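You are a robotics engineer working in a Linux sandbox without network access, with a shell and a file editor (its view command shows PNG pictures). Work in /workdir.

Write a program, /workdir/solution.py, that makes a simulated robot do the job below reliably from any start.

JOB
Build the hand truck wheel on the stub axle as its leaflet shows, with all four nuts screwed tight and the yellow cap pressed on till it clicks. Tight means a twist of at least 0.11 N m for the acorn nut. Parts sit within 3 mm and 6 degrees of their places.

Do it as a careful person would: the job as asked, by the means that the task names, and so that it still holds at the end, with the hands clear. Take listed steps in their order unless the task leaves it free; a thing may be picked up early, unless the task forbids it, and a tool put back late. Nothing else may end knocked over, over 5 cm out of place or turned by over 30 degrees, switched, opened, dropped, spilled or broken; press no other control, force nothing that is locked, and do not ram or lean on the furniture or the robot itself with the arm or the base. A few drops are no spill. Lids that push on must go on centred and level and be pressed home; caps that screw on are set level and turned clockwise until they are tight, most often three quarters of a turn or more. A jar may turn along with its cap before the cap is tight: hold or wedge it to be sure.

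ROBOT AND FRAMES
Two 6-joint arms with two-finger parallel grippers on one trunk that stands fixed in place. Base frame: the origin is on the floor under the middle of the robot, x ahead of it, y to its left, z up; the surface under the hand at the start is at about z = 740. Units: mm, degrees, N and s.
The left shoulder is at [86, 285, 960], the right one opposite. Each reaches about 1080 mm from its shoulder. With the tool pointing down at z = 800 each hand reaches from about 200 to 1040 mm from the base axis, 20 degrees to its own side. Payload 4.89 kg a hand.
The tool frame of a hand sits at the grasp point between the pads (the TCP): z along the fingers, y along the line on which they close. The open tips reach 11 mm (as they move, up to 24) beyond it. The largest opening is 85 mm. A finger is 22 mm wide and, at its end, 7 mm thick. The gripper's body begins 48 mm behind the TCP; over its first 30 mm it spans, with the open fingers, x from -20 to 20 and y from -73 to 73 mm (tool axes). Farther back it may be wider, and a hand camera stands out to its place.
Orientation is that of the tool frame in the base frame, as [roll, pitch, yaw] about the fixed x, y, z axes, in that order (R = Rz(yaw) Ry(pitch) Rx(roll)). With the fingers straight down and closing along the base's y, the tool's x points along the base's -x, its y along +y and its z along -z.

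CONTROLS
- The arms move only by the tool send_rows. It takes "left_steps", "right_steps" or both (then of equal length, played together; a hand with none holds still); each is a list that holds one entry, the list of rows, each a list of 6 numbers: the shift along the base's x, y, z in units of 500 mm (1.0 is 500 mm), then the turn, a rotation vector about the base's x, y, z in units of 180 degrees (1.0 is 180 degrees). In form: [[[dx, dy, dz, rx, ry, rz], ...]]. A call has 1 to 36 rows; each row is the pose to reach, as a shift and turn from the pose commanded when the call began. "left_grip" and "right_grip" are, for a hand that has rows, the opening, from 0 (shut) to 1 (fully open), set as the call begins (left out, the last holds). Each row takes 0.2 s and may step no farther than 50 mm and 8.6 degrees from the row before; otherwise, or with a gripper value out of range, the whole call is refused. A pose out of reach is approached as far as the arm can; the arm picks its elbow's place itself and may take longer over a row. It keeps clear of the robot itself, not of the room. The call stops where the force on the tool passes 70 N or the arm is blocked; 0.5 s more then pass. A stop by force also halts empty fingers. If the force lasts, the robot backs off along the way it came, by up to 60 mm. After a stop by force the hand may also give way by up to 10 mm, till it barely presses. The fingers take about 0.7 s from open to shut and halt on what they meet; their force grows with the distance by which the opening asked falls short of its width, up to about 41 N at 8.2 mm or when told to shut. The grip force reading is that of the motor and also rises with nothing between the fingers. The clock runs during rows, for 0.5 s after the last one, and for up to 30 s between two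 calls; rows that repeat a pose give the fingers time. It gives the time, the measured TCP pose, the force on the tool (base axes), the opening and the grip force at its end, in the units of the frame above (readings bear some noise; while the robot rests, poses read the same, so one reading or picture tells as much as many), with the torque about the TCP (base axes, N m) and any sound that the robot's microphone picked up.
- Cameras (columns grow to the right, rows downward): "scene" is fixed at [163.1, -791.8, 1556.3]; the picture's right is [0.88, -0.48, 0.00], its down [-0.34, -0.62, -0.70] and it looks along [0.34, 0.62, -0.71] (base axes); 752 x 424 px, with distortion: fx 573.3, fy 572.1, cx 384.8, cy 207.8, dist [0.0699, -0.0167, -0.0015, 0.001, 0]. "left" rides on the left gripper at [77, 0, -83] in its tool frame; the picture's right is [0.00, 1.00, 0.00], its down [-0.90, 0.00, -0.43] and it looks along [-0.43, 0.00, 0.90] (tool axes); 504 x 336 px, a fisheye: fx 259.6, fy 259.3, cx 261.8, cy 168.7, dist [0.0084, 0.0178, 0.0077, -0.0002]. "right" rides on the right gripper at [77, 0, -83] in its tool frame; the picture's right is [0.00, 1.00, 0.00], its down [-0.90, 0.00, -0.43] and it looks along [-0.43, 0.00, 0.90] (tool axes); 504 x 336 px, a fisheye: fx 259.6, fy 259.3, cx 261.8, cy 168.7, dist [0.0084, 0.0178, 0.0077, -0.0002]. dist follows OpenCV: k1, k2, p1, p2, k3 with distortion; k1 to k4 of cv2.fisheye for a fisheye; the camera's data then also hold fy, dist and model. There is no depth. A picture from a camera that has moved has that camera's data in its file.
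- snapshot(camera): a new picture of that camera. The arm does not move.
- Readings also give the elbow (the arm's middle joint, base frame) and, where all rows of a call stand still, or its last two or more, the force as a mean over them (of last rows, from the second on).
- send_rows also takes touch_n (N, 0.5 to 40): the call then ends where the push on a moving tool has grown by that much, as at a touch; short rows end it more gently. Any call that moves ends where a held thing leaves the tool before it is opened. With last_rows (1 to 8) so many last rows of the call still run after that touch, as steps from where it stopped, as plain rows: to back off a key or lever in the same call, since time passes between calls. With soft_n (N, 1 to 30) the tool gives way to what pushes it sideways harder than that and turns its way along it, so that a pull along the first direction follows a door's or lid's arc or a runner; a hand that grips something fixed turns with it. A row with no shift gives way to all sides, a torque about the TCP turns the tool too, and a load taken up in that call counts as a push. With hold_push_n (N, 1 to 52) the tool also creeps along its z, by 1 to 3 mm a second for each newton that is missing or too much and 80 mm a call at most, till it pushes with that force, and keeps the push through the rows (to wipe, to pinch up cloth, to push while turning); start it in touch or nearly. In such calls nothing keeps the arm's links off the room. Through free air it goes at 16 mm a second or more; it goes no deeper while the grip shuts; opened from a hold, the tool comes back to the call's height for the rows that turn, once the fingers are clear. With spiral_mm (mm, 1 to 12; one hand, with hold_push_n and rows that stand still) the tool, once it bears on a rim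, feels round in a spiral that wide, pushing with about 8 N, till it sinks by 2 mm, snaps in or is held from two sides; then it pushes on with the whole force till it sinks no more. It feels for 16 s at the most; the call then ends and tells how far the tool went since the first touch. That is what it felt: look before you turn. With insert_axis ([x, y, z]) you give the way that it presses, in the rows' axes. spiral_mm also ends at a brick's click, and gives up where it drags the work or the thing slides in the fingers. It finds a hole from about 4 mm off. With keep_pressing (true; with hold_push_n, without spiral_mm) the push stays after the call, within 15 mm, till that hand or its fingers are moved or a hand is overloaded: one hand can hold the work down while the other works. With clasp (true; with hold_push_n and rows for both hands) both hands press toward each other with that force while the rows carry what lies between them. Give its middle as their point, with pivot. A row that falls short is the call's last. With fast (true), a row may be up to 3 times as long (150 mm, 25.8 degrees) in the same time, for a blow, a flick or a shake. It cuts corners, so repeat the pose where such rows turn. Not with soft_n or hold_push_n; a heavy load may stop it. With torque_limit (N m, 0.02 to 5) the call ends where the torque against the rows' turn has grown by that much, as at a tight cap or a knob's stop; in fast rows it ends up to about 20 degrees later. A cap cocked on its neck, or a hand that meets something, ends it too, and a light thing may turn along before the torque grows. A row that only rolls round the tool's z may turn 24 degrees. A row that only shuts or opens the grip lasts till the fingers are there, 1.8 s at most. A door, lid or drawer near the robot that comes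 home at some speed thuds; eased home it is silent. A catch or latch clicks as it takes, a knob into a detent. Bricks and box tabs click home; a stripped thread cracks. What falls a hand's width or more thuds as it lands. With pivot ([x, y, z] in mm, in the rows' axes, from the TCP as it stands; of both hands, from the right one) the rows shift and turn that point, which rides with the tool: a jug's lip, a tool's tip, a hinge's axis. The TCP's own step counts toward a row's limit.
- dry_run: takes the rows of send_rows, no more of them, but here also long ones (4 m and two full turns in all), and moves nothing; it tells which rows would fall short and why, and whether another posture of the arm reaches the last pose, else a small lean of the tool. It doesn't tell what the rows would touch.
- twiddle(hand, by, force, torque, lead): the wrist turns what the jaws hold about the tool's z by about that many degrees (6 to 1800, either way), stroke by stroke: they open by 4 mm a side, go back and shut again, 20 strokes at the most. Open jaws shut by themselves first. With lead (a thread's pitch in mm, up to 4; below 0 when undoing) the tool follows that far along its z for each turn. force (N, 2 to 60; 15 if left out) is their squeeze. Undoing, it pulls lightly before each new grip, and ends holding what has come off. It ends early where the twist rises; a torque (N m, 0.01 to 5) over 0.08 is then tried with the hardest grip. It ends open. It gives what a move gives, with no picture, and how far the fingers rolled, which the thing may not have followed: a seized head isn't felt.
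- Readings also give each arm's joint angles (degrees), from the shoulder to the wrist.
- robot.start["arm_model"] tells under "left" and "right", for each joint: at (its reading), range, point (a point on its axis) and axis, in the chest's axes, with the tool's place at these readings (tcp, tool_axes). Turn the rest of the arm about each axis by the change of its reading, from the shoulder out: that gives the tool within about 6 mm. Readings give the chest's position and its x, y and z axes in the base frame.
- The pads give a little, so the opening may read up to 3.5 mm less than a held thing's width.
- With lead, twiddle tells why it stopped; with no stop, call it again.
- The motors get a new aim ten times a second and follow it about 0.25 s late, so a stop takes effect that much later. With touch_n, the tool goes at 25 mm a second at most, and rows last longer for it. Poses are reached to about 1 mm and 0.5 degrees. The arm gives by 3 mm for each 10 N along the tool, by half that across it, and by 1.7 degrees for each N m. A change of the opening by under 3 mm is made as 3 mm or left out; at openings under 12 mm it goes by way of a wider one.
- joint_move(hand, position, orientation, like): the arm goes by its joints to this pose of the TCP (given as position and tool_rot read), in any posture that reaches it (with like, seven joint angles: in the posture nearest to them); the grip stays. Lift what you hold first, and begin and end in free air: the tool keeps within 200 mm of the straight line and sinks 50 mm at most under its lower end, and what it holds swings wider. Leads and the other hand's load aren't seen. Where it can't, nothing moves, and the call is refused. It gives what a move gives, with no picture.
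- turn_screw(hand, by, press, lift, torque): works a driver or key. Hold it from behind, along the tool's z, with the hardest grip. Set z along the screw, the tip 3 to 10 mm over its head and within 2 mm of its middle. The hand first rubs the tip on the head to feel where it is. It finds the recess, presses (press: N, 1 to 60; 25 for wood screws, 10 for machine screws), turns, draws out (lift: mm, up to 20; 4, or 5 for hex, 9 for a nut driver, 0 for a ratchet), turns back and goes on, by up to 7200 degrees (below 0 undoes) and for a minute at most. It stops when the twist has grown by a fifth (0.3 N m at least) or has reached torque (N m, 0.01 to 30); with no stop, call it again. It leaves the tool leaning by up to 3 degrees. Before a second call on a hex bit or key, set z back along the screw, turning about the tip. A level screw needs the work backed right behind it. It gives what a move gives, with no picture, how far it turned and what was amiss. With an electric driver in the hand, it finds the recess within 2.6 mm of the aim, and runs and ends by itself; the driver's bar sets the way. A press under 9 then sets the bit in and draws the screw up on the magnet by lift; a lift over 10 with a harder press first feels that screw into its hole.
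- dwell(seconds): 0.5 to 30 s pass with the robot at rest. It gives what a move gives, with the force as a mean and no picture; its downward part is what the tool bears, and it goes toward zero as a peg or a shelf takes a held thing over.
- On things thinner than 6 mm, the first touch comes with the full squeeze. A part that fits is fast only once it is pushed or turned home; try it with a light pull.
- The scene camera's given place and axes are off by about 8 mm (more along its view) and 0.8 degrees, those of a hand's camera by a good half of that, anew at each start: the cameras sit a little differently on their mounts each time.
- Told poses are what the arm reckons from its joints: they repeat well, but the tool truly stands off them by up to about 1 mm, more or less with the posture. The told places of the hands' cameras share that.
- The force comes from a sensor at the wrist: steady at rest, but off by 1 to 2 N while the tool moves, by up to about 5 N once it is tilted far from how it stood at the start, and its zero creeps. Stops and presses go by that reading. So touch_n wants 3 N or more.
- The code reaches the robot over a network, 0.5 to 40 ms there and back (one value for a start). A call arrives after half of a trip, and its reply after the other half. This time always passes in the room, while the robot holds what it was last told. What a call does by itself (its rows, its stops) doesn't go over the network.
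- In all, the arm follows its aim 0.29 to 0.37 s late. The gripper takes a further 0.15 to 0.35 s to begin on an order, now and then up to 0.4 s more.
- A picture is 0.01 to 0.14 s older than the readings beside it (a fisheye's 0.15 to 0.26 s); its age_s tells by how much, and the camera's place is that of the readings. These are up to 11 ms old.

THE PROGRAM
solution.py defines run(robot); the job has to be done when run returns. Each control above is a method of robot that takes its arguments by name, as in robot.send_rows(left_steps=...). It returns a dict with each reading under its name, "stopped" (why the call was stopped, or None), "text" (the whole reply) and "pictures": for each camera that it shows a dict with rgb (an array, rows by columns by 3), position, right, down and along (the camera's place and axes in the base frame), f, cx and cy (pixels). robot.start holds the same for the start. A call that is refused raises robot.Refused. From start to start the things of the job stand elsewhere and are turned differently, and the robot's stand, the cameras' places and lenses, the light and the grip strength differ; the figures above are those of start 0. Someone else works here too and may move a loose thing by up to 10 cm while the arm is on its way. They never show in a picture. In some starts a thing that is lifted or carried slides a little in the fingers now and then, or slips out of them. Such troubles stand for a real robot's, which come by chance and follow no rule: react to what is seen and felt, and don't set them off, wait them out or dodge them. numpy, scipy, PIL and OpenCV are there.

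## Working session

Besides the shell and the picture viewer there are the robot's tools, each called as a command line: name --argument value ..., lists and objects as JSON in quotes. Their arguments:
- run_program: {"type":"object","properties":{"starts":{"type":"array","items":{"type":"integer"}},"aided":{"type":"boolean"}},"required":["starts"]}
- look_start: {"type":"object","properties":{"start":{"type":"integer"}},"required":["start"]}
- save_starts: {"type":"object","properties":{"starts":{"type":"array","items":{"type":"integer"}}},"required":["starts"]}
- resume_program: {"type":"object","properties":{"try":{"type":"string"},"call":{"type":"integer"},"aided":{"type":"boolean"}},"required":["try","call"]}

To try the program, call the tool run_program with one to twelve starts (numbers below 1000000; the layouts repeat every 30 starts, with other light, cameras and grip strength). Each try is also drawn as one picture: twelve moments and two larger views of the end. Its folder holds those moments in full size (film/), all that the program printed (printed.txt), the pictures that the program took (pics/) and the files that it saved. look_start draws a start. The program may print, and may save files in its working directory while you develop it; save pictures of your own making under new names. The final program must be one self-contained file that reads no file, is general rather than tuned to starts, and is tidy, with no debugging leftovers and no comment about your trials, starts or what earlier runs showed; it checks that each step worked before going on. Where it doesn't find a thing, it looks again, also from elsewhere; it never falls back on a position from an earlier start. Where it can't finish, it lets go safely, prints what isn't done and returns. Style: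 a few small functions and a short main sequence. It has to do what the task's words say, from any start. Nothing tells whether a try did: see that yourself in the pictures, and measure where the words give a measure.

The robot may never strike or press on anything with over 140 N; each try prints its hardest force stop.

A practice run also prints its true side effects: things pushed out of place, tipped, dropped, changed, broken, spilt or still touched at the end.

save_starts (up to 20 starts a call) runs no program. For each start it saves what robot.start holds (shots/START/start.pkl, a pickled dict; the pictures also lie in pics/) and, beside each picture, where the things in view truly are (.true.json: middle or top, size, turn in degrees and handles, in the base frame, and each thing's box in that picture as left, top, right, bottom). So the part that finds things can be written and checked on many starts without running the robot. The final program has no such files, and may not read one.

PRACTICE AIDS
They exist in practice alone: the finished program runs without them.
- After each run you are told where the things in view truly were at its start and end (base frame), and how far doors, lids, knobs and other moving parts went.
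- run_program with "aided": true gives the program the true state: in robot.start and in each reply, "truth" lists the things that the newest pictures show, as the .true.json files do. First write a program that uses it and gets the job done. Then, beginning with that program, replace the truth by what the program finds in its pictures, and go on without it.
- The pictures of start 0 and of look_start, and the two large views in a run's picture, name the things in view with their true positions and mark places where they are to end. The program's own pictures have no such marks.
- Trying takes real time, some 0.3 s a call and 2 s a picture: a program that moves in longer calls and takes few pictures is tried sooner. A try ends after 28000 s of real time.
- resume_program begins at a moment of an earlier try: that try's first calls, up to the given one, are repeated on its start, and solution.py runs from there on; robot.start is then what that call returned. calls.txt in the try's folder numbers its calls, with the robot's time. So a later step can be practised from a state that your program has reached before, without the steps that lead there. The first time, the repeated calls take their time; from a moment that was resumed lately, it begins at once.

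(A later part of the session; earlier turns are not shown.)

```bash
cd /workdir && cat src/c_view.py
```

```text
# ---------------------------------------------------------------- seeing

class View:
    """A hand camera's picture. The mount is that camera's shift and turn from its told place."""

    def __init__(self, picture, mount, tcp, tool, gap):
        self.picture, self.mount = picture, mount
        self.rgb = cv2.GaussianBlur(picture['rgb'].astype(np.float32) / 255, (0, 0), .6)
        self.lab = cv2.cvtColor(self.rgb, cv2.COLOR_RGB2Lab)
        self.told = np.column_stack([picture[axis] for axis in ('right', 'down', 'along')])
        self.colours = colour_shares(self.rgb)
        fingers = [finger_slices(gap) * [1, side, 1] @ tool.T + tcp for side in (1, -1)]
        self.clear = self.outside(np.vstack(f[i:i + 2]) for f in fingers for i in range(4))

    def camera(self):
        return self.picture['position'] + self.told @ self.mount[:3], self.told @ turn(self.mount[3:])

    def pixels(self, points):
        eye, axes = self.camera()
        lens, ray = self.picture, (points - eye) @ axes
        off = np.hypot(ray[..., :1], ray[..., 1:2]) + 1e-9
        angle = np.arctan2(off, ray[..., 2:])
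        bent = angle * np.polyval([*lens['dist'][::-1], 1], angle ** 2)
        return ray[..., :2] * bent / off * [lens['f'], lens['fy']] + [lens['cx'], lens['cy']]

    def outside(self, solids, margin=0):
        """1 where the picture shows none of the convex solids, each given by its corners."""
        mask = np.ones(self.rgb.shape[:2], np.float32)
        for corners in solids:
            cv2.fillConvexPoly(mask, cv2.convexHull(np.int32(self.pixels(corners).clip(-999, 1500) + .5)), 0)
        return cv2.erode(mask, np.ones((2 * margin + 1,) * 2))

    def colour_share(self, part, foot, R):
        """How much of the part's outer edge, in that pose, has its colour."""
        points = contour(part.bodies, (self.camera()[0] - foot) @ R)[0]
        outer = points[(np.hypot(*points[:, :2].T) > .8 * part.radius) & (points[:, 2] > part.sunk)]
        outer[:, :2] *= 1 - 1.2 / part.radius
        return sample(self.colours, self.pixels(outer[None] @ R.T + foot))[0, :, part.colour].mean()

    def contrast(self, part, foot, R):
        """Near 1 if the part's colour fills its outline in that pose and ends there, near 0 if not."""
        def mean(where):
            return np.average(self.colours[..., part.colour], weights=where * self.clear + 1e-9)

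        hole = [(x, y, part.height) for x, y in arc(0, 0, part.hole, part.hole, range(0, 360, 30))]
        off = self.outside([part.points(foot, R)])
        around = cv2.erode(off, np.ones((3, 3))) - cv2.erode(off, np.ones((9, 9)))
        return min(mean((1 - off) * self.outside([hole @ R.T + foot])) / part.fill, 1) - mean(around)

    def edges(self, bodies, foot, R, offsets):
        """For each contour point: its weight, the edge strength at the offsets across it, and how
        far it moves that way as the part shifts and turns and as the camera shifts and turns."""
        eye, axes = self.camera()
        points, runs = contour(bodies, (eye - foot) @ R)
        points = points @ R.T + foot
        at = self.pixels(points)
        slopes = self.pixels(points[:, None] + np.eye(3)) - at[:, None]
        run = np.einsum('ni,nij->nj', runs @ R.T, slopes)
        across = unit(run)[:, ::-1] * [1, -1]
        pull = np.einsum('nij,nj->ni', slopes, across)
        moves = np.hstack([pull, np.radians(np.cross(points - foot, pull)),
                           -pull @ axes, -np.radians(np.cross(points - eye, pull)) @ axes])
        line, half = at[:, None] + offsets[:, None] * across[:, None], max(.6, offsets[-1] / 10) * across[:, None]
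        step = sample(self.lab, line + half) - sample(self.lab, line - half)
        weight = np.linalg.norm(run, axis=1) * (sample(self.clear, line[:, [0, -1]]).min(1) > .99)
        return weight, np.linalg.norm(step, axis=2) ** .5, moves


def colour_shares(rgb):
    """How red, blue, yellow, dark and grey each pixel is, judged against the table's wood."""
    r, g, b = np.moveaxis(rgb, -1, 0)
    wooden = (g > .7 * r) & (g < .95 * r) & (b > .55 * g) & (b < .86 * g) & (g > .2)
    wood = np.median(rgb[wooden], 0) if wooden.any() else np.array([.63, .54, .38])
    r, g, b = np.moveaxis(np.log((rgb + .02) / (wood + .02)), -1, 0)

    def ramp(value, low, high):
        return np.clip((value - low) / (high - low), 0, 1)

    red, blue = ramp(r - g, .35, .6), cv2.dilate(ramp(b - r, .6, .9), np.ones((2, 2)))
    yellow = ramp(g - b, .17, .45) * (1 - red)
    dark = ramp(-g, .55, .9) * (1 - red) * (1 - blue) * (1 - yellow)
    grey = ramp(b - r, .12, .36) * (1 - blue) * (1 - ramp(-g, .7, 1.1))
    return np.dstack([red, blue, yellow, dark, grey]).astype(np.float32)


def sample(image, pixels):
    return cv2.remap(image, pixels.astype(np.float32), None, cv2.INTER_LINEAR)


def errors(shift, spin=(0, 0, 0), axes=np.eye(3)):
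    """Rows of freedom for fit: likely shifts along and turns about the axes."""
    return np.kron(np.eye(2), axes.T) * np.array([*shift, *spin])[:, None]


def fit(views, bodies, foot, R, freedom, spans=(10, 6, 3, 2)):
    """Moves the bodies until their contours lie on the views' edges, searching spans pixels wide.

    Each row of freedom is one likely error: a shift and turn of the part, then of the camera's
    mount. Returns the pose, the contours' length in view and their mean edge strength."""
    freedom = np.array([[*row, *[0] * (12 - len(row))] for row in freedom if np.any(row)])
    moved, random = np.zeros(len(freedom)), np.random.default_rng(0)
    for span in spans:
        offsets = np.linspace(-span, span, 41)
        weight, strength, moves = map(np.concatenate, zip(*(v.edges(bodies, foot, R, offsets) for v in views)))
        moves, share, prior = moves @ freedom.T, weight / (weight.sum() + 1e-9), np.eye(len(moved))
        strength -= strength.mean(1, keepdims=True) * .5

        def score(tries):
            index = np.clip(tries @ moves.T * (20 / span) + 20.5, 0, 40).astype(int)
            return strength[np.arange(len(share)), index] @ share

        best, spread = 0 * moved, np.linalg.inv(moves.T * share @ moves * len(moved) * 6 / span ** 2 + prior)
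        for _ in range(4 if span > 3 else 0):
            tries = random.multivariate_normal(best, spread, 300, method='cholesky')
            elite = tries[np.argsort(score(tries) - .01 * ((moved + tries) ** 2).sum(1))[-25:]]
            best, spread = elite.mean(0), .8 * np.cov(elite.T) + .1 * spread
        for _ in range(12 if span <= 3 else 0):
            nearness = np.exp(-(offsets - (moves @ best)[:, None]) ** 2 * 5 / span ** 2)
            pull = np.maximum(strength, 0) ** 3 * nearness + 1e-9
            trust, wanted = weight * pull.sum(1) ** .33 / 20, pull @ offsets / pull.sum(1)
            best = np.linalg.solve(moves.T * trust @ moves + prior, moves.T @ (trust * wanted) - moved)
        moved, step = moved + best, best @ freedom
        foot, R = foot + step[:3], turn(step[3:6]) @ R
        views[0].mount += step[6:]
    return foot, R, weight.sum(), score(best[None])[0]


class Plan:
    """The views' colour shares laid on a level plane; what the hiding solids cover is left out."""
    CELL = 2.

    def __init__(self, views, middle, reach, hiding=()):
        x, y = (np.arange(-r, r + 1, self.CELL) for r in np.broadcast_to(reach, 2))
        self.points = middle + x[:, None, None] * X + y[:, None] * Y
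        total, self.weight = 0, 0
        for view in views:
            pixels, rays = view.pixels(self.points), view.camera()[0] - self.points
            sharpness = (rays[..., 2] * 300 / (rays ** 2).sum(2)) ** 3
            weight = sample(view.clear * view.outside(hiding, 3), pixels) * sharpness
            total, self.weight = total + sample(view.colours, pixels) * weight[..., None], self.weight + weight
        self.seen = (self.weight > .02).astype(np.float32)
        self.colours = total / (self.weight[..., None] + 1e-9) * self.seen[..., None]

    def spots(self, part, least=.18):
        """(strength, point) for each patch of the part's colour and size, the strongest first."""
        outer = part.radius * 1.15 + 4
        offsets = np.arange(-int((outer + 8) / self.CELL), int((outer + 8) / self.CELL) + 1) * self.CELL
        distance = np.hypot(offsets, offsets[:, None])
        share = self.colours[..., part.colour]

        def mean(where, values=share):
            kernel = where / where.sum()
            return cv2.filter2D(values, -1, kernel) / np.maximum(cv2.filter2D(self.seen, -1, kernel), .6)

        strength = (mean((distance >= part.hole) & (distance <= part.radius * .93))
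                    - 1.5 * mean((distance > outer) & (distance < outer + 8)))
        if part.hole:
            strength -= .5 * mean(distance < part.hole * .7, self.colours.sum(2) if part.studs else share)
        peaks = (strength > least) & (strength == cv2.dilate(strength, np.uint8(distance < part.radius + 6)))
        return sorted(zip(strength[peaks], self.points[peaks]), key=lambda spot: -spot[0])

    def coverage(self, point, radius):
        """The share of a disc that has been seen."""
        return self.seen[np.linalg.norm((self.points - point)[..., :2], axis=2) < radius].mean()

    def largest(self, mask, closing):
        """The points of the mask's largest patch, with gaps up to closing mm filled."""
        closed = cv2.morphologyEx(np.uint8(mask), cv2.MORPH_CLOSE, np.ones((int(closing / self.CELL) | 1,) * 2))
        count, labels, stats, _ = cv2.connectedComponentsWithStats(closed)
        return self.points[labels == 1 + stats[1:, cv2.CC_STAT_AREA].argmax()] if count > 1 else np.zeros((0, 3))


def rests(part):
    """The ways that a part may lie, as (orientation, whether it is tilted)."""
    nut = part is PARTS['nut']
    spins = (0, 30, 60) if part.studs else (0, 30) if nut else (0,)
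    for slope, spin in product([0] if part.two_sided or part.studs else [0, 180], spins):
        yield turn(Y, slope) @ turn(Z, spin), False
    for way, spin in product(range(0, 180 if part.two_sided else 360, 30), spins[:1 + nut - bool(part.reverse)]):
        yield turn(Z, way) @ turn(Y, 90) @ turn(Z, spin), True
    for way, slope in product(range(0, 360, 60), [20, 50] if part.radius > 1.3 * part.height else [125] * nut):
        yield turn(Z, way) @ turn(Y, slope), True


def lowest(part, foot, R):
    """The height of the part's lowest point."""
    return foot[2] + min(R[2, 2], 0) * part.height - np.hypot(*R[:2, 2]) * part.radius


def shows_hole(views, foot, R):
    """Above 0 if the dark hole of a nut or cap shows where this pose has it, below 0 if it doesn't."""
    rings, evidence = np.array([arc(0, 0, 1.5, 1.5, QUARTERS) + arc(0, 0, 20, 20, range(0, 360, 30))]), 0
    for view in views:
        facing = max(unit(foot - view.camera()[0]) @ R[:, 2], 0)
        light = sample(view.lab, view.pixels(foot + rings @ R.T[:2]))[0, :, 0]
        evidence += facing * np.clip(.65 - light[:4].min() / (np.median(light[4:]) + 1), -.3, .3)
    return evidence


def measure(views, kind, middle, admits):
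    """The admitted poses of the part near middle, each as (merit, how clearly it shows, kind, foot, R)."""
    part = PARTS[kind]
    spans = (16, 9, 5, 3, 2) if part.large else (9, 5, 3, 2)
    for R, tilted in rests(part):
        freedom = [*errors((4, 4, 3)), [0, 0, 0, *(R[:, 2] * 10)]]
        if tilted:
            freedom += [[0, 0, 0, *(Z * 12)], [0, 0, 0, *(unit(np.cross(Z, R[:, 2])) * (3 if tilt(R) > 89 else 10))]]
        foot, R, length, sharpness = fit(views, part.bodies, middle - R[:, 2] * part.height / 2, R, freedom, spans)
        if sharpness > 1 and admits(kind, foot, R):
            clarity = sharpness * (1 + np.mean([view.contrast(part, foot, R) for view in views])) / 2
            merit = clarity ** 2 * length ** .4 * (.88 if tilted else 1)
            if not part.two_sided and not part.large:
                merit *= 1 + shows_hole(views, foot, R)
            yield merit, clarity, kind, foot, R


def recognise(views, guesses, admits, setbacks):
    """The guess that fits best as (kind, foot, R), or None; after setbacks a less clear fit will do."""
    results = [result for guess in guesses for result in measure(views, guess.kind, guess.at, admits)]
    _, clarity, kind, foot, R = max(results, key=lambda result: result[0], default=[None] * 5)
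    if not kind or clarity < np.interp(setbacks, (0, 4), (PARTS[kind].clarity, .88)):
        return None
    if tilt(R) < 7:
        R = turn(Z, heading(R[:, 0]))
    elif abs(tilt(R) - 90) < 10:
        R = turn(unit(np.cross(Z, R[:, 2])), 90 - tilt(R)) @ R
    sink = lowest(PARTS[kind], foot, R) - TABLE
    if abs(sink) < 6:
        spin = errors((2, 2, 0), (0, 0, 3))
        foot, R, *_ = fit(views, PARTS[kind].bodies, foot - sink * Z, R, spin, (5, 3, 2))
    return kind, foot, R
```

```bash
cd /workdir && cat src/d_table.py src/e_arm.py
```

```text
# ---------------------------------------------------------------- what stands on the table

def apart(a, b):
    return np.hypot(*np.subtract(a[:2], b[:2]))


@dataclass(eq=False)
class Thing:
    kind: str
    at: np.ndarray
    strength: float = 1.    # how clearly it showed
    pose: tuple = None      # known after a close look

    def overlaps(self, other):
        part, distance = PARTS[self.kind], apart(self.at, other.at)
        return abs(distance - part.wall) < part.radius - part.wall + PARTS[other.kind].radius * .6

    def post(self):
        part = PARTS[self.kind]
        top = TABLE + 54 if part.large else self.at[2] + 13
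        return Post(*self.at[:2], max(part.radius, 12) + 1, top, 49 * (self.kind == 'tire'))


class Post(NamedTuple):
    """An obstacle as an upright cylinder; it may be a ring and may hang over the table."""
    x: float
    y: float
    radius: float
    top: float
    hole: float = 0.
    base: float = 0.

    def solids(self, lowest=TABLE):
        """The corners of convex solids that make it up."""
        around, levels = np.arange(0, 360, 30), np.linspace(max(self.base, lowest), self.top, 3)
        return [np.array([(x, y, z) for r in {self.radius, self.hole} for x, y in arc(self.x, self.y, r, r, angles)
                          for z in levels]) for angles in (around[:, None] + (0, 15, 30) if self.hole else [around])]


def gaps(spheres, posts):
    """How far each sphere (x, y, z, radius) is beside, over and under each post."""
    _, _, radius, top, hole, base = np.transpose(posts)
    distance, z, size = cdist(spheres[:, :2], np.array(posts)[:, :2]), spheres[:, 2:3], spheres[:, 3:]
    beside = np.maximum(distance - radius, np.where(hole, hole - distance, -np.inf))
    return beside - size, z - top - size, base - z - size


def room(spheres, posts):
    return np.max(gaps(spheres, posts), 0).min()


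def as_spheres(points, radius=0.):
    return np.pad(np.atleast_2d(points), [(0, 0), (0, 1)], constant_values=radius)


def top_at(posts, point, margin):
    """The height of what stands within margin of the point."""
    return np.array(posts)[gaps(as_spheres(point), posts)[0][0] < margin, 3].max(initial=TABLE)


class Table:
    """The axle's foot, the wheel built so far, the loose things and the other obstacles."""
    REACH = np.array([370., 540.])

    def __init__(self, axle):
        self.axle, self.wheel, self.wheel_yaw = axle, axle, 0.
        self.turned = 0.    # how far the nut in work has been screwed on
        self.things, self.mounted, self.leaflet, self.rests, self.heap = [], [], [], [], []

    def stud(self, index):
        return self.wheel + turn(Z, self.wheel_yaw) @ STUDS[index]

    def site(self, step):
        if step.stud is not None:
            return self.stud(step.stud) + step.seat * Z
        return (self.wheel if step.kind in ('tire', 'rim') else self.axle) + step.seat * Z

    def find_wheel(self, view, hidden=None):
        """Measures by all but a hidden stud how the wheel, which spins freely, stands; False if it can't."""
        def match(bodies, yaw, spans):
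            return fit([view], bodies, self.site(HUB), turn(Z, yaw), errors((.6, .6, 0), (0, 0, 3)), spans)

        nuts = [step.stud for step in self.mounted if step.stud is not None]
        bare = [stud for i, stud in enumerate(PARTS['hub'].bodies[1:]) if i not in (*nuts, hidden)]
        bodies = bare + [SCREWED_NUTS[i] for i in nuts]
        foot, R, _, sharpness = max((match(bodies, self.wheel_yaw + change, (6, 3, 2)) for change in range(-40, 41, 5)),
                                    key=lambda result: result[3])
        if sharpness < 1.1:
            return False
        if bare:
            foot, R, *_ = match(bare, heading(R[:, 0]), (4, 3, 2))
        self.wheel, self.wheel_yaw = foot - HUB.seat * Z, heading(R[:, 0])
        return True

    def find_leaflet(self, view):
        plan = Plan([view], self.axle + 300 * X, (170, 380))
        paper = plan.largest(plan.colours[..., GREY] > .6, 10)
        if len(paper) < 3000:
            raise Trouble('the leaflet is not in sight')
        ends = [paper[(paper[:, 0] + side * .4 * paper[:, 1]).argmin()] for side in (1, -1)]
        along = unit(ends[1] - ends[0])
        self.leaflet = [Post(*(foot + np.cross(along, Z) * depth)[:2], 14, TABLE + min(2 * depth + 10, 270))
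                        for foot in np.linspace(ends[0] + 12 * along, ends[1] - 12 * along, 22)
                        for depth in range(12, 190, 22)]

    def is_fixed(self, thing):
        """Whether what looks like a loose nut or washer is the axle, a bolt, a stud or something on them."""
        if thing.kind == 'washer':
            return apart(thing.at, self.axle) < 9.5 and thing.at[2] < TABLE + AXLE_HEIGHT - 6
        tops = [self.axle + bolt + 20 * Z for bolt in BOLTS]
        tops += [self.stud(index) + 98 * Z for index in range(4) if HUB in self.mounted]
        return thing.kind == 'nut' and (
            apart(thing.at, self.axle) < 13 or any(apart(thing.at, top) < 9.5 and thing.at[2] < top[2] for top in tops)
            or any(hub.kind == 'hub' and apart(thing.at, hub.at) < 58 for hub in self.things if HUB not in self.mounted))

    def wheel_posts(self):
        x, y, _ = self.axle
        posts = [Post(x, y, 8, TABLE + AXLE_HEIGHT), Post(x, y, 15, TABLE + 14)]
        posts += [Post(x + dx, y + dy, 8, TABLE + 13) for dx, dy, _ in BOLTS]
        posts += [Post(x + dx, y + dy, 13, TABLE + 8) for dx in range(-40, 41, 20) for dy in range(-60, 61, 20)]
        for step in self.mounted:
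            part, (x, y, z) = PARTS[step.kind], self.site(step)
            outline = OUTLINES.get(step.kind, [(part.radius, 0, part.height, 0)])
            posts += [Post(x, y, radius, z + top, hole, z + base) for radius, base, top, hole in outline]
            posts += [Post(*self.stud(index)[:2], 4.5, z + 52, 0, z + 35) for index in range(4) if step is HUB]
        return posts

    def loose_posts(self, sizes=(False, True), without=None):
        return [thing.post() for thing in self.things if PARTS[thing.kind].large in sizes and thing is not without]

    def posts(self, without=None):
        """All obstacles, or all but one thing and the loose thing or rest that it lies on."""
        loose = [post for post in self.loose_posts(without=without) + self.rests + self.heap
                 if not (without and post.radius > 20 and post.hole <= apart(post, without.at) < post.radius)]
        return np.array(self.wheel_posts() + self.leaflet + loose)

    def beware_of(self, thing):
        """Keeps the hands out of the room that a large part may take after a fall."""
        radius, self.heap = PARTS[thing.kind].radius, []
        if PARTS[thing.kind].large:
            self.heap = [Post(*thing.at[:2], radius + 70, top_at(self.wheel_posts(), thing.at, radius) + .7 * radius)]

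    def supports(self, kind):
        """What a loose part of this kind may lie on."""
        return self.wheel_posts() + self.rests + ([] if PARTS[kind].large else self.loose_posts([True]))

    def admits(self, kind, foot, R):
        """Whether a part may lie like this: it neither floats nor is sunk into the wheel or the leaflet."""
        part = PARTS[kind]
        points = part.points(foot, R)
        under = top_at(self.supports(kind), points.mean(0), part.radius + 6)
        return (TABLE - 6 < lowest(part, foot, R) < under + 8 + 50 * part.large
                and room(as_spheres(points), self.wheel_posts() + self.leaflet) > -4.5)

    def floor(self):
        """The height that clears any loose thing, wherever it may have been put."""
        return TABLE + (68 if self.loose_posts([True]) else 40)

    def add(self, thing):
        """Lists the thing in place of others of its size that were thought to be there."""
        part = PARTS[thing.kind]
        self.things = [thing] + [other for other in self.things if PARTS[other.kind].large != part.large
                                 or apart(other.at, thing.at) > part.radius * .6 + 10]

    def note(self, views, middle, reach, large):
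        """Replaces the large or the small things round middle by those that the views show."""
        middle = np.array([*middle[:2], TABLE + 11])
        hiding = self.wheel_posts() + self.leaflet + ([] if large else self.loose_posts([True]))
        solids = [solid for post in hiding for solid in post.solids()]
        plan = Plan(views, middle, reach + (130 if large else 30), solids)

        def inside(point, margin=0):
            return (np.all(abs(point - middle)[:2] < reach - margin)
                    and np.all(abs(point - self.axle)[:2] < self.REACH + 60 * large))

        def replaced(thing):
            part = PARTS[thing.kind]
            return (part.large == large and inside(thing.at, 25 if large else 8)
                    and plan.coverage(thing.at, part.radius) > .75)

        self.things = [thing for thing in self.things if not replaced(thing)]
        kinds = [kind for kind, part in PARTS.items() if part.large == large and not part.reverse]
        found = [Thing(kind, point, strength) for kind in kinds for strength, point in plan.spots(PARTS[kind])
                 if inside(point) and (large or plan.coverage(point, 1))]
        for thing in sorted(found, key=lambda t: -t.strength):
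            if not any(other.overlaps(thing) for other in self.things if PARTS[other.kind].large >= large):
                self.things.append(thing)

    def spots(self, views, kind, middle, reach, least=.18):
        """What may be this kind of part round middle, on the table or on top of something, the clearest first."""
        part, wheel, below = PARTS[kind], self.wheel_posts(), self.supports(kind)
        low, high = min(part.height / 2, part.radius), max(part.height / 2, min(part.radius, 16)) + 9
        found, best = [], []
        for z in np.arange(TABLE + low, top_at(below, middle, reach + part.radius) + high, 6):
            hiding = [solid for post in wheel if post.top > z + 15 or post.radius < 10 and not part.large
                      for solid in post.solids(top_at(wheel, post[:3], -10) if post.radius < 10 else TABLE)]
            plan = Plan(views, np.array([*middle[:2], z]), reach + part.radius * 1.2 + 12, hiding)
            found += [Thing(kind, point, strength) for strength, point in plan.spots(part, least)
                      if apart(point, middle) < reach and z < top_at(below, point, part.radius) + high
                      and (part.large or room(as_spheres(point), wheel) > low - 6)
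                      and room(as_spheres(point), self.leaflet) > 5]
        for thing in sorted(found, key=lambda t: -t.strength):
            if all(np.linalg.norm(thing.at - other.at) > part.radius + 8 for other in best):
                best.append(thing)
        return [thing for thing in best if not self.is_fixed(thing)]

    def free_spots(self, part, near):
        """Points of the table with room round the part and off the wheel's place, the nearest first."""
        grid = [self.axle + (dx, dy, 0) for dx in range(-210, 261, 25) for dy in range(-450, 451, 25)]
        posts = self.posts()
        return sorted((spot for spot in grid if apart(spot, self.axle) > WHEEL_ROOM + 10 + min(part.radius, 20)
                       and (np.hypot(*(posts[:, :2] - spot[:2]).T) - posts[:, 2]).min() > part.radius + 30),
                      key=lambda spot: apart(spot, near))


# ---------------------------------------------------------------- the arms

@dataclass
class Hold:
    """A part's width and pose in the hand."""
    kind: str
    width: float
    foot: np.ndarray
    R: np.ndarray
    feel: float = 0.            # how far above or below their aim the tips may find the floor
    leeway: float = 0.          # how much higher the tips may stay where something is in their way
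    next_grip: tuple = (0, 0)   # yaw and lean of the grip that follows if it is put down
    play: tuple = (-4, 2.5)     # by how much the gap may differ from the width
    hook: bool = False          # whether it is only dragged, by a finger in its hole

    def tool_pose(self, foot, R):
        tool = R @ self.R.T
        return foot - tool @ self.foot, tool


def clearance(spheres, others):
    return (cdist(spheres[:, :3], others[:, :3]) - spheres[:, 3:] - others[:, 3]).min()


def hand_spheres(at, tool, gap, hold=None):
    """The fingers, the palm, the camera and what is held as rows of (x, y, z, radius)."""
    slices = finger_slices(gap)
    corners = np.vstack([*slices, *(slices[1:] + slices[:-1]) / 2])
    points = [corners * scale for scale in product((1, .5, 0), (1, -1), (1,))]
    if hold:
        part = PARTS[hold.kind]
        shell = [(x, y, z) for r in (part.radius, part.radius / 2) for z in (0, part.height)
                 for x, y in arc(0, 0, r, r, range(0, 360, 20))]
        points.append(shell @ hold.R.T + hold.foot)
    local = np.vstack([as_spheres(np.vstack(points)), (80, 0, -100, 32), *((0, 0, z, 42) for z in (-105, -145, -185))])
    return np.column_stack([local[:, :3] @ tool.T + at, local[:, 3]])


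class Arm:
    """One arm; at and tool are the pose that it was last told to take."""
    ROLL, UPPER_ARM, FOREARM = 168, 425, 392

    def __init__(self, robot, side):
        self.robot, self.side, self.sign = robot, side, 1 if side == 'right' else -1
        self.base = np.array([60., -420. * self.sign, 960.])
        self.rest = np.array([450., -520. * self.sign, 1100.])
        self.offering = np.array([460., 120. * self.sign, 1220.]), down(45 * self.sign, 100)    # a pose for passing on
        self.other = self.spheres(self.rest, down(), 85) * [1, -1, 1, 1]
        self.reply, self.mount, self.hold, self.heard = robot.start, np.zeros(6), None, ''
        self.at, self.tool = self.measured()
        self.way_out = []       # the poses that lead out from under an overhang

    def read(self, name):
        return np.array(self.reply[f'{self.side}_{name}'], float)

    def measured(self):
        return self.read('position'), Rotation.from_euler('xyz', self.read('tool_rot'), degrees=True).as_matrix()

    def wrist(self, at, z):
        """The three wrist joints' places, the last one first, for a tool that points along z."""
        last = at - 242 * z
        slant = np.degrees(np.arcsin(min(1, 134 / apart(last, self.base))))
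        side = turn(Z, heading(last - self.base) - self.sign * slant) @ Y
        middle = last - 100 * unit(np.cross(z, side))
        return last, middle, middle - self.sign * 134 * side

    def roll(self, at, tool):
        """The last joint's angle."""
        last, middle, _ = self.wrist(at, tool[:, 2])
        return -heading((middle - last) @ tool)

    def limbs(self, at, tool):
        """Spheres along the upper arm, the forearm and the wrist."""
        last, middle, first = self.wrist(at, tool[:, 2])
        length, ahead = np.linalg.norm(first - self.base), unit(first - self.base)
        along = min((length ** 2 + self.UPPER_ARM ** 2 - self.FOREARM ** 2) / (2 * length), self.UPPER_ARM)
        elbow = self.base + along * ahead + (self.UPPER_ARM ** 2 - along ** 2) ** .5 * unit(Z - ahead[2] * ahead)
        points = [*np.linspace(self.base, elbow, 7) + middle - first, *np.linspace(elbow, first, 8), middle, last]
        return np.column_stack([points, [80, *[65] * 7, *[50] * 6, 65, 65, 65]])

    def spheres(self, at, tool, gap, hold=None):
        return np.vstack([hand_spheres(at, tool, gap, hold), self.limbs(at, tool)])

    def reaches(self, at, tool, rise=80):
        """Whether the arm can take this pose, rise from it and open the hand without meeting the robot."""
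        stretch = self.wrist(at, tool[:, 2])[2] - self.base
        if (np.linalg.norm(stretch) < 180 or np.linalg.norm(stretch + rise * Z * (stretch[2] > -40)) > 802
                or abs(self.roll(at, tool)) > self.ROLL):
            return False
        hand, limbs = hand_spheres(at, tool, 85), self.limbs(at, tool)
        return clearance(hand, limbs[:-2]) > 10 and clearance(np.vstack([hand, limbs]), self.other) > 25

    def rows(self, poses):
        """The poses as rows, whose turns go on past half a circle."""
        rows, last = [], np.zeros(3)
        for at, tool in poses:
            spin = turn_between(self.tool, tool)
            last = min(spin, spin - 360 * unit(spin), key=lambda way: np.linalg.norm(way - last))
            rows.append([*((at - self.at) / 500), *(last / 180)])
        return {f'{self.side}_steps': [rows]}

    def play(self, poses, step=45., twist=8.3, grip=None, **options):
        """Goes through the poses in rows of at most step and twist; False if it was stopped."""
        rows, (at, tool) = [], (self.at, self.tool)
        for next_at, next_tool in poses:
            spin = turn_between(tool, next_tool)
            count = int(max(np.linalg.norm(next_at - at) / step, np.linalg.norm(spin) / twist) - .001) + 1
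            rows += [(at + (next_at - at) * t, turn(spin, t) @ tool) for t in np.arange(1, count + 1) / count]
            at, tool = next_at, next_tool
        if grip is not None:
            options[f'{self.side}_grip'] = grip / 85
        for first in range(0, len(rows), 36):
            batch = rows[first:first + 36]
            self.reply = self.robot.send_rows(**self.rows(batch), **options)
            self.heard += str(self.reply.get('heard') or '')
            short = self.reply['stopped'] or 'out of reach' in self.reply['text']
            if 'touch_n' in options and 'changed by' in (self.reply['stopped'] or ''):
                way = unit(batch[-1][0] - self.at)
                self.at = self.at + way * ((self.read('position') - self.at) @ way)
            else:
                self.at, self.tool = self.measured() if short or 'hold_push_n' in options else batch[-1]
            self.check_hold()
            if short:
                return False
        return True

    def check_hold(self):
        if self.hold and ('left the tool' in (self.reply['stopped'] or '')
                          or self.read('finger_gap') < self.hold.width * .7):
            lost, self.hold = Thing(self.hold.kind, self.at + self.tool @ self.hold.foot), None
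            raise Dropped(f'the {lost.kind} slipped out of the fingers', lost)

    def move(self, poses, **options):
        """Plays poses in free air."""
        if not self.play(poses, **options):
            raise Trouble(f'the {self.side} arm did not get through')
        at, tool = self.measured()
        if np.linalg.norm(at - self.at) > 2.5:      # it had given way to a push
            self.at, self.tool = at, tool
            self.play(poses[-1:])
        else:
            self.at, self.tool = (self.at + at) / 2, turn(turn_between(self.tool, tool), .5) @ self.tool

    def way(self, corner, at, tool, count):
        """Poses by way of a corner to a pose, such that the last joint keeps within its range."""
        stops, poses = np.array([self.at, corner, at]), []
        gone = np.cumsum([0, *np.linalg.norm(np.diff(stops, axis=0), axis=1) + 1e-6])
        rolls = np.linspace(self.roll(self.at, self.tool), self.roll(at, tool), count)
        for t, roll in zip(np.linspace(0, 1, count), rolls):
            point = np.array([np.interp(t * gone[-1], gone, values) for values in stops.T])
            z = unit(self.tool[:, 2] * (1 - t) + tool[:, 2] * t)
            last, middle, _ = self.wrist(point, z)
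            x = turn(z, roll) @ unit(middle - last)
            poses.append((point, np.column_stack([x, np.cross(z, x), z])))
        return poses

    def route(self, corner, at, tool, gap, posts, floor, step, twist):
        """That way, raised over the floor and the posts, and what it costs."""
        rough = self.way(corner, at, tool, 9)
        rows = max(max(np.linalg.norm(q - p) / step, np.linalg.norm(turn_between(R, S)) / twist)
                   for (p, R), (q, S) in zip(rough, rough[1:]))
        way, heights = self.way(corner, at, tool, int(rows * 8.4) + 2), []
        ends = np.vstack([self.spheres(*pose, gap, self.hold) for pose in (way[0], way[-1])])
        slim_and_tall = (posts[:, 2] < 20) & (posts[:, 3] > TABLE + 120)
        margin = np.where(slim_and_tall, np.minimum(np.max(gaps(ends, posts), 0).min(0) - 4, 25), 25)
        for point, R in way:
            spheres = self.spheres(point, R, gap, self.hold)
            beside, over, _ = gaps(spheres, posts)
            heights.append(point[2] + max((15 - over[beside < margin]).max(initial=0),
                                          floor - (spheres[:, 2] - spheres[:, 3]).min()))
        poses = [(np.array([*point[:2], max(heights[max(i - 1, 0):i + 2])]), R) for i, (point, R) in enumerate(way)]
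        length = np.linalg.norm(np.diff([self.at, *(point for point, _ in poses), at], axis=0), axis=1).sum()
        return length + 1000 * sum(not self.reaches(*pose, rise=0) for pose in poses), poses

    def travel(self, at, tool, posts=np.zeros((0, 6)), floor=TABLE, grip=None, hover=0 * Z):
        """Goes up, across and down to hover by a pose, straight or round a corner on the robot's side."""
        if self.way_out:
            self.move(self.way_out)
            self.way_out = []
        pace = dict(step=35, twist=8.3) if self.hold else dict(step=50, twist=20)
        near, far = sorted([self.at, over := at + hover], key=lambda point: point[0])
        gap = max(self.read('finger_gap'), grip or 0)
        _, poses = min((self.route(corner, over, tool, gap, posts, floor, **pace)
                        for corner in (near, np.array([near[0], *far[1:]]))), key=lambda route: route[0])
        trial = [*poses[::len(poses) // 32 + 1], poses[-1], (at, tool)]
        if 'every row is in reach' not in self.robot.dry_run(**self.rows(trial))['text']:
            raise Unreachable(f'the {self.side} arm cannot get there')
        if grip is not None and poses[0][0][2] > self.at[2] + 5:
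            self.move(poses[:1])
        self.move([poses[0], *poses, poses[-1], (over, tool)], grip=grip, fast=not self.hold, **pace)

    def spin(self, degrees, twist=23.5, **options):
        """Rolls the hand; clockwise, seen from behind it, counts as more."""
        angles = np.linspace(0, degrees, int(abs(degrees) / twist) + 2)[1:]
        return self.play([(self.at, self.tool @ turn(Z, angle)) for angle in angles], twist=24, **options)

    def grip(self, opening):
        self.play([(self.at, self.tool)], grip=opening)
        return self.read('finger_gap')

    def lower(self, depth, touch, careful=(), way=-Z):
        """Goes down until a touch, gently near the careful depths and the end; returns how far it got."""
        start, levels = self.at, [0.]
        while levels[-1] < depth:
            gently = any(abs(levels[-1] + 3 - level) < 6 for level in (*careful, depth))
            levels.append(min(levels[-1] + (2 if gently else 5), depth))
        self.play([(start + level * way, self.tool) for level in levels[1:] or levels], touch_n=touch)
        return (self.read('position') - start) @ way

    def close_on(self, hold, hover):
        """Comes in from where the hand hovers and takes that hold."""
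        depth, way, opening, aim = np.linalg.norm(hover), -unit(hover), self.read('finger_gap'), self.at - hover
        self.way_out = [(self.at, self.tool)] if hover[:2].any() else []
        if self.lower(depth + hold.feel, 6, way=way) < depth - 4 - hold.feel:
            raise Trouble(f'the fingers met something over the {hold.kind}')
        gap = self.grip(0)
        if not hold.play[0] < gap - hold.width < hold.play[1]:
            self.grip(opening)
            raise Trouble(f'the fingers missed the {hold.kind}')
        hold.foot += (aim - self.read('position')) @ way * way @ self.tool
        self.hold, hold.width = hold, min(hold.width, gap + 2)

    def drag(self, hover):
        """Comes in from where the hand hovers and draws back along the table; returns that shift."""
        self.grip(HOOK)
        self.lower(np.linalg.norm(hover) + 1, 6, way=-unit(hover))
        back = -unit(self.tool[:, 2] * [1, 1, 0])
        shift = back * self.lower(40, 12, way=back)
        self.way_out = [(self.at + hover, self.tool)]
        return shift

    def look(self):
        picture = self.robot.snapshot(camera=self.side)['pictures'][self.side]
        return View(picture, self.mount, *self.measured(), self.read('finger_gap'))
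```

```bash
cd /workdir && cat src/f_cell.py
```

```text
# ---------------------------------------------------------------- finding and fetching parts

def grip_at(kind, foot, frame, lean, height, shift=0., floor=TABLE - 1.2, width=None, **traits):
    """(tool point, tool, hold) for fingers that close along the frame's y and lean from its z, the
    low corner of their tips at a height over the foot and not under the floor."""
    part, tool = PARTS[kind], frame @ down(0, lean)
    width = width or part.width
    ahead = 8 * np.sign(lean) if kind == 'washer' else np.clip(lean / 6, -5, 5)
    tip = foot + frame @ [ahead + shift, part.wall, height + 11 * abs(np.sin(np.radians(lean)))]
    tip[2] = max(tip[2], floor + 11 * abs(tool[2, 0]))
    at = tip - tool[:, 2] * tip_reach(width)
    return at, tool, Hold(kind, width, (foot - at) @ tool, tool.T @ frame, **traits)


def slants(cramped):
    """The leans and shifts of the fingers that are worth trying."""
    return [*product((0, -15, 15, -30, 30), (0, -5, 5) if cramped else (0,)), (-45, 0), (-60, -2)]


def grips(kind, foot, R, cramped):
    """Ways to grip a part as (detour, tool point, tool, hold); no detour means straight along its axis."""
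    part, floor = PARTS[kind], lowest(PARTS[kind], foot, R)
    if kind == 'washer' and tilt(R) < 8 and floor < TABLE + 1:      # leaning fingers would ride over it
        for frame, lean in product((turn(Z, spin) for spin in range(0, 360, 15)), (30, 45, 60)):
            yield 0, *grip_at(kind, foot, frame, 0, part.tips)
            yield 40, *grip_at(kind, foot + frame @ Y * (HOOK / 2 + 3.5), frame, lean, 0, -2, width=8, hook=True)
    elif tilt(R) < 60:
        spins = range(0, 360, 90 if part.studs else 60 if kind == 'nut' else 15)
        if tilt(R) > 8 and not part.studs:
            spins = heading(R[2]), heading(R[2]) + 180
        for spin, (lean, shift) in product(spins, slants(cramped)):
            height = min(part.tips, 1.5) if lean and not part.large else part.tips
            yield abs(lean) / 2 + abs(shift), *grip_at(kind, foot, R @ turn(Z, spin), lean, height, shift,
                                                       leeway=max(.6 * part.height - height, 0))
    elif tilt(R) < 110:     # from its side it is stood up
        ends = [(foot, R), (foot + R[:, 2] * part.height, R @ turn(X, 180))][:1 + part.two_sided]
        for (end, frame), lean in product(ends, (-65, -55)):
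            yield 1, *grip_at(kind, end, frame @ turn(Z, heading(frame[2])), lean, 2.5, floor=floor + 1.5, feel=2.5)
    elif tilt(R) > 160 and not part.large:      # from its head it is first laid on its side
        for frame in (turn(Z, yaw) @ turn(Y, -90) for yaw in range(0, 360, 30)):
            side = foot + R[:, 2] * part.height / 2 - frame[:, 2] * part.radius
            yield 1, *grip_at(kind, side, frame, -65, 2.5, floor=floor + 1.5, feel=2.5, play=(-4, 5.5), leeway=5,
                              next_grip=(0, 25))
    if 60 <= tilt(R) <= 160 or cramped and tilt(R) > 8:
        yield from rough_grips(kind, foot, R, cramped)


def rough_grips(kind, foot, R, cramped):
    """Grips that only serve to take the part as it lies to where there is more room."""
    part = PARTS[kind]
    middle, floor = foot + R[:, 2] * part.height / 2, lowest(part, foot, R)
    for spin, (lean, shift) in product(range(0, 360, 30 if cramped else 90), slants(cramped)):
        frame = turn(Z, heading(-R[:, 2]) + spin)
        along = abs(frame[:, 1] @ R[:, 2])
        width = along * part.height + abs(1 - along ** 2) ** .5 * part.width
        yield 60 + 30 * along + 20 * (spin % 90 > 0) + abs(shift), *grip_at(
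            kind, np.array([*middle[:2], floor]), frame, lean, 4.5, shift, width=width, next_grip=(-spin, 25),
            feel=5.5, leeway=1.4 * (middle[2] - floor) - 4, play=(.7 * min(part.width, part.height) - width, 5.5))


def approach(at, tool, widths, posts):
    """How far the hand has to rise to stay clear of the posts as it shuts, and from where it comes in."""
    hand = np.vstack([hand_spheres(at, tool, width) for width in widths])
    beside, over, under = gaps(hand, posts)
    rise = -over[(beside < 1) & (under <= 0)].min(initial=0)
    if not np.any((beside < 3) & (under > 0)):
        return rise, 25 * Z
    blocked = any(room(hand + as_spheres(rise * Z - back * tool[:, 2]), posts) < 0 for back in (5, 20, 35))
    return np.inf if blocked else rise, -70 * tool[:, 2]


def cheapest(options):
    """The options whose first item, the cost, is finite, the cheapest first."""
    return sorted((option for option in options if option[0] < np.inf), key=lambda option: option[0])


class Cell:
    """The two arms at the table; one works while the other rests."""

    def __init__(self, robot):
        self.arms = self.right, self.left = Arm(robot, 'right'), Arm(robot, 'left')
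        self.busy, self.table = self.right, None
        self.last, self.lost = None, False      # the part that last left the hand; whether it has to be looked for
        self.setbacks, self.random = 0, np.random.default_rng(0)
        self.misses = []        # where grips have failed since the last one that worked
        self.troubles = Trouble, robot.Refused

    def go(self, arm, at, tool, grip=None, hover=0 * Z):
        around = (self.table.posts(), self.table.floor()) if self.table else ()
        for other in self.arms:
            if other is not arm and np.linalg.norm(other.at - other.rest) > 20:
                other.travel(other.rest, down(), *around)
        self.busy = arm
        arm.travel(at, tool, *around, grip=grip, hover=hover)

    def effort(self, arm, at, tool, gap, posts, least_room=-8):
        """What speaks against a pose. After setbacks chance has a say, so that other poses get tried."""
        if not arm.reaches(at, tool):
            return np.inf
        spheres = arm.spheres(at, tool, gap)
        free, over_table = room(spheres, posts), spheres[:, 2] - spheres[:, 3] - TABLE
        if free < least_room or np.any(over_table < np.where(spheres[:, 3], 8, -2)):
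            return np.inf
        return (180 - tilt(tool) + 5 * max(15 - free, 0) + 15 * (arm is not self.busy)
                + abs(arm.roll(at, tool) - arm.roll(arm.at, arm.tool)) / 20
                + self.random.uniform(0, 10 * min(self.setbacks, 4)))

    def find_stand(self):
        for at in ([540, -130, 1060], [620, -330, 1060], [620, 100, 1060]):
            self.go(self.right, np.array(at, float), down(), 85)
            plan = Plan([self.right.look()], np.array([650, at[1], TABLE + 8]), (250, 330))
            plate = cv2.blur(plan.colours[..., BLUE], (int(140 / plan.CELL) + 1, int(100 / plan.CELL) + 1))
            if plate.max() > .6:
                return plan.points[plate > plate.max() - .02].mean(0) - 8 * Z
        raise Trouble('the stub axle is not in sight')

    def calibrate(self, arm, doubt):
        """Fits the stand and the camera's mount to views from all round; returns the axle's foot."""
        aim, views, poses = self.table.axle + 8 * Z, [], []
        for yaw in range(-160, 180, 60):
            tools = [down(yaw, lean) for lean in (0, 20, -20)]
            options = [(aim - tool @ [-30, 0, 142], tool) for tool in tools]
            poses += cheapest((self.effort(arm, *pose, 85, self.table.posts()), *pose) for pose in options)[:1]
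        for _, at, tool in sorted(poses, key=lambda pose: arm.roll(*pose[1:])):
            with suppress(Unreachable):
                self.go(arm, at, tool, 85)
                views.append(arm.look())
        arm.mount[:] = 0
        freedom = np.diag([doubt, doubt, 0, 0, 0, 1, 4, 4, 4, .5, .5, .5])
        foot, _, _, sharpness = fit(views, STAND, self.table.axle, np.eye(3), freedom, (20, 12, 8, 5, 3, 3, 2, 2))
        if sharpness < 1.35:
            raise Trouble('the stub axle does not show clearly')
        return foot

    def overview(self):
        views, lanes = [], [(self.left, 330), (self.right, -330), (self.right, 0)]
        for (arm, dy), (dx, lean) in product(lanes, [(-72, -12), (90, 10)]):
            shift = self.random.uniform(-40, 40) * (self.setbacks > 0)
            with suppress(Unreachable):
                self.go(arm, self.table.axle + [dx, dy + shift, 300], down(shift / 2, lean), 85)
                views.append(arm.look())
        return views

    def list_things(self, views):
        for large in (True, False):
            self.table.note(views, self.table.axle, self.table.REACH, large)

    def survey(self):
        """Finds the axle, the leaflet and the parts."""
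        table = self.table = Table(self.find_stand())
        views = self.overview()
        table.find_leaflet(views[-1])
        table.axle = table.wheel = self.calibrate(self.right, 6)
        self.calibrate(self.left, .5)
        table.find_leaflet(views[-1])
        self.list_things(views)
        table.rests = [Post(*thing.at[:2], 25, TABLE + 14) for thing in table.things if thing.kind == 'washer']
        return True

    def look_at(self, point, distance):
        """Two views of the point, a quarter turn apart."""
        options, posts = [], self.table.posts()

        def cost_of(arm, at, tool):
            sight = as_spheres(np.linspace(point, at + tool @ CAMERA, 16)[1:], 3)
            return self.effort(arm, at, tool, 85, posts, 3) + 100 * (room(sight, posts[posts[:, 2] > 30]) < 0)

        for arm, yaw, lean, extra in product(self.arms, range(0, 360, 45), (0, -20, 20, -40, 40), (0, 50, 100)):
            tool = down(yaw, lean)
            at = point - (distance + extra) * tool[:, 2]
            cost = cost_of(arm, at, tool) + 40 * (arm is self.left) + extra
            options += [(cost + cost_of(arm, at, tool @ turn(Z, quarter)), arm, at, tool, quarter)
                        for quarter in (90, -90) if cost < np.inf and abs(arm.roll(at, tool) + quarter) < arm.ROLL]
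        for _, arm, at, tool, quarter in cheapest(options):
            sweep = [hand_spheres(at, tool @ turn(Z, angle), 85) for angle in np.linspace(0, quarter, 10)]
            with suppress(Unreachable):
                if room(np.vstack(sweep), posts) > 3:
                    self.go(arm, at, tool, 85)
                    first = arm.look()
                    arm.spin(quarter)
                    return [first, arm.look()]
        raise Trouble('there is no room to look at a part')

    def examine(self, thing, kind):
        """Looks closely at a listed thing and its neighbours; returns it if it is of this kind or a twin."""
        part = PARTS[kind]
        views = self.look_at(thing.at, 62 + .9 * part.radius)
        self.table.things.remove(thing)
        if part.large:
            self.table.note(views, thing.at, 160, True)
        self.table.note(views, thing.at, 120, False)
        guesses = [guess for twin in twins(kind)
                   for guess in self.table.spots(views, twin, thing.at, 25 + part.radius / 3, .1)[:2]]
        near = [guess.kind for guess in guesses if np.linalg.norm(guess.at - thing.at) < 10]
        guesses += [Thing(form, thing.at) for form in forms(kind) if form not in near]
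        if result := recognise(views, guesses, self.table.admits, self.setbacks):
            kind, foot, R = result
            found = Thing(kind, foot + R[:, 2] * PARTS[kind].height / 2, pose=(foot, R))
            if not self.table.is_fixed(found):
                self.table.add(found)
                return found

    def search(self, kind, point):
        """Lists what may be this kind of part round the point and below, on the table or on top of something."""
        views = self.look_at(np.array([*point[:2], min(point[2], TABLE + 40)]), 150)
        self.table.note(views, point, 200, PARTS[kind].large)
        known = [thing.at for thing in self.table.things if thing.kind in twins(kind)]
        self.table.things += [spot for spot in self.table.spots(views, kind, point, 130)
                              if spot.at[2] < point[2] + 40 and all(apart(spot.at, at) > 20 for at in known)][:3]

    def search_all(self, kind):
        """Lists anew what is on the table, on the wheel and under it."""
        self.misses = []
        self.list_things(self.overview())
        under = [turn(Z, angle + 35 * self.setbacks) @ [85, 0, 8] for angle in range(0, 360, 90)]
        for offset in [*under, 100 * Z] if HUB in self.table.mounted and self.setbacks else []:
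            with suppress(Trouble):
                self.search(kind, self.table.axle + offset)

    def look_for_lost(self):
        if self.lost:
            self.lost = False
            self.search(self.last.kind, self.last.at)

    def doubt(self, thing, kind):
        """What speaks against looking at the thing for this kind; other colours count after setbacks only."""
        if thing.kind in twins(kind):
            in_the_way = np.interp(apart(thing.at, self.table.axle), [60, 110, WHEEL_ROOM, 200], [1.2, .3, .3, 0])
            return (apart(thing.at, self.busy.at) / 2000 + .3 * (thing.kind != kind) - in_the_way
                    - min(thing.strength, .75))
        alike = PARTS[thing.kind].large == PARTS[kind].large
        return self.random.uniform(1, 2) - thing.strength if alike and self.setbacks > 1 else np.inf

    def hopeful(self):
        """The listed things but those that the fingers have missed again and again."""
        return [thing for thing in self.table.things if sum(apart(thing.at, at) < 20 for at in self.misses) < 4]

    def find(self, kind):
        """A loose part of this kind, with its pose."""
        self.look_for_lost()
        tried = [self.table.site(step) + PARTS[step.kind].height / 2 * Z for step in self.table.mounted
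                 if step.kind in twins(kind)]
        for _ in range(8):
            likely = cheapest((self.doubt(thing, kind), thing) for thing in self.hopeful()
                              if all(np.linalg.norm(thing.at - at) > 20 for at in tried))
            if not likely:
                break
            tried.append(likely[0][1].at)
            found = self.examine(likely[0][1], kind)
            if found and found.kind in forms(kind):
                return found
        self.search_all(kind)
        raise Trouble(f'no {kind} found')

    def places(self, arm, hold, near):
        """Tool poses that set the held part on a free spot where the right hand gets at it well."""
        part, posts, (next_yaw, next_lean) = PARTS[hold.kind], self.table.posts(), hold.next_grip
        spots = [spot for spot in self.table.free_spots(part, near) if 380 < apart(spot, self.right.base) < 840]
        for first in range(0, len(spots), 12):
            options = []
            for spot, yaw in product(spots[first:first + 12], range(0, 360, 30)):
                at, tool = hold.tool_pose(spot, turn(Z, yaw))
                if (cost := self.effort(arm, at + 5 * Z, tool, hold.width + 14, posts, 8)) < np.inf:
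                    again = grip_at(hold.kind, spot, turn(Z, yaw + next_yaw), next_lean, max(part.tips, 2))
                    cost += self.effort(self.right, *again[:2], part.width + 40, posts)
                    options.append((cost + apart(spot, near) / 10, at, tool))
            yield from (option[1:] for option in cheapest(options)[:4])

    def reach_for(self, thing, aside):
        """Brings an open hand to the best grip: (arm, where it hovers, hold, whether that hold serves for mounting)."""
        table, part, options = self.table, PARTS[thing.kind], []
        posts, wheel = table.posts(without=thing), np.array(table.wheel_posts())
        cramped = not part.large and (self.setbacks > 1 or apart(thing.at, table.axle) < 130)
        spares = (19, 11, 6) if cramped else (19, 11)
        for (detour, at, tool, hold), spare in product(grips(thing.kind, *thing.pose, cramped), spares):
            opening = hold.width + spare + 6 * bool(part.wall)
            rise, hover = approach(at, tool, (opening, hold.width), wheel)
            for arm in self.arms if rise < hold.leeway + 1 else ():
                ready = arm is self.right and not detour and not aside and rise < 3
                cost = self.effort(arm, at + rise * Z, tool, opening, posts) + 50 * (not ready) + detour - spare
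                options.append((cost + 12 * rise, arm, at, rise, tool, hold, opening, hover, ready))
        for _, arm, at, rise, tool, hold, opening, hover, ready in cheapest(options)[:30]:
            if ready or next(self.places(arm, hold, thing.at), None):
                with suppress(Unreachable):
                    self.go(arm, at + rise * Z, tool, opening, hover)
                    hold.foot, hold.feel = hold.foot - rise * tool[2], max(hold.feel, min(rise, 5))
                    return arm, hover, hold, ready
        raise Trouble(f'there is no way to grip the {thing.kind}')

    def take(self, thing, aside=False):
        """Picks the thing up. True if the right hand now holds it ready to be mounted; otherwise it
        has been put on a free spot, upright if that could be done."""
        thing.strength, reverse = 0., PARTS[thing.kind].reverse
        self.misses.append(thing.at)
        arm, hover, hold, ready = self.reach_for(thing, aside or reverse)
        if hold.hook:
            thing.at = thing.at + arm.drag(hover)
            return False
        arm.close_on(hold, hover)
        self.table.things.remove(thing)
        self.misses, self.table.heap = [], []
        if not ready:
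            self.put_down(self.hand_over(arm, reverse) if reverse else arm)
        return ready

    def hand_over(self, giver, kind):
        """Turns the held part over by passing it to the other hand; returns that arm."""
        taker, held, part = self.arms[giver is self.right], giver.hold, PARTS[kind]
        self.go(giver, *giver.offering)
        at, tool = giver.measured()
        foot, R = at + tool @ (held.foot + held.R[:, 2] * part.height), tool @ held.R @ turn(X, 180)
        at, tool, hold = min((grip_at(kind, foot, R @ turn(Z, quarter), 0, part.tips, feel=3) for quarter in QUARTERS),
                             key=lambda grip: abs(taker.roll(*grip[:2])))
        taker.travel(at, tool, self.table.posts(), grip=hold.width + 19, hover=-50 * tool[:, 2])
        taker.close_on(hold, -50 * tool[:, 2])
        self.busy, taker.way_out, giver.hold = taker, [], None
        giver.way_out = [(giver.at - 70 * giver.tool[:, 2], giver.tool)]
        giver.grip(held.width + 19)
        return taker

    def put_down(self, arm):
        """Sets the held part on the nearest free spot; it goes down gently, in case something is there now."""
        height, taken = self.table.floor() - TABLE, []
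        for at, tool in self.places(arm, arm.hold, arm.at):
            if all(apart(at, spot) > 120 for spot in taken):
                with suppress(Unreachable):
                    self.go(arm, at, tool, hover=height * Z)
                    if arm.lower(height - 10, 7) > height - 14:
                        return self.let_go(arm, 12)
                    taken.append(at)
        raise Trouble(f'there is no room for the {arm.hold.kind}')

    def let_go(self, arm, depth):
        """Lowers what the hand holds until it rests, and opens the fingers."""
        arm.lower(depth, 4)
        hold, arm.hold, part = arm.hold, None, PARTS[arm.hold.kind]
        arm.grip(hold.width + 14)
        self.last = Thing(hold.kind, arm.at + arm.tool @ (hold.foot + hold.R[:, 2] * part.height / 2))
        self.table.add(self.last)

    def recover(self, trouble):
        """Empties the hand after a setback."""
        print(trouble.args[0])
        self.setbacks, arm = self.setbacks + 1, self.busy
        if isinstance(trouble, Dropped):
            self.last, self.lost = trouble.args[1], True
            self.table.beware_of(self.last)
            arm.grip(PARTS[self.last.kind].width + 10)
        try:
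            if arm.hold and self.setbacks % 4:
                self.put_down(arm)
            elif arm.hold:
                self.let_go(arm, 170)
        except self.troubles as further:
            self.recover(further)

    def persist(self, action, *arguments, attempts=30):
        """Repeats the action until it reports success; False if it never does."""
        self.setbacks = 0
        for _ in range(attempts):
            try:
                if action(*arguments):
                    return True
            except self.troubles as trouble:
                self.recover(trouble)
        return False
```

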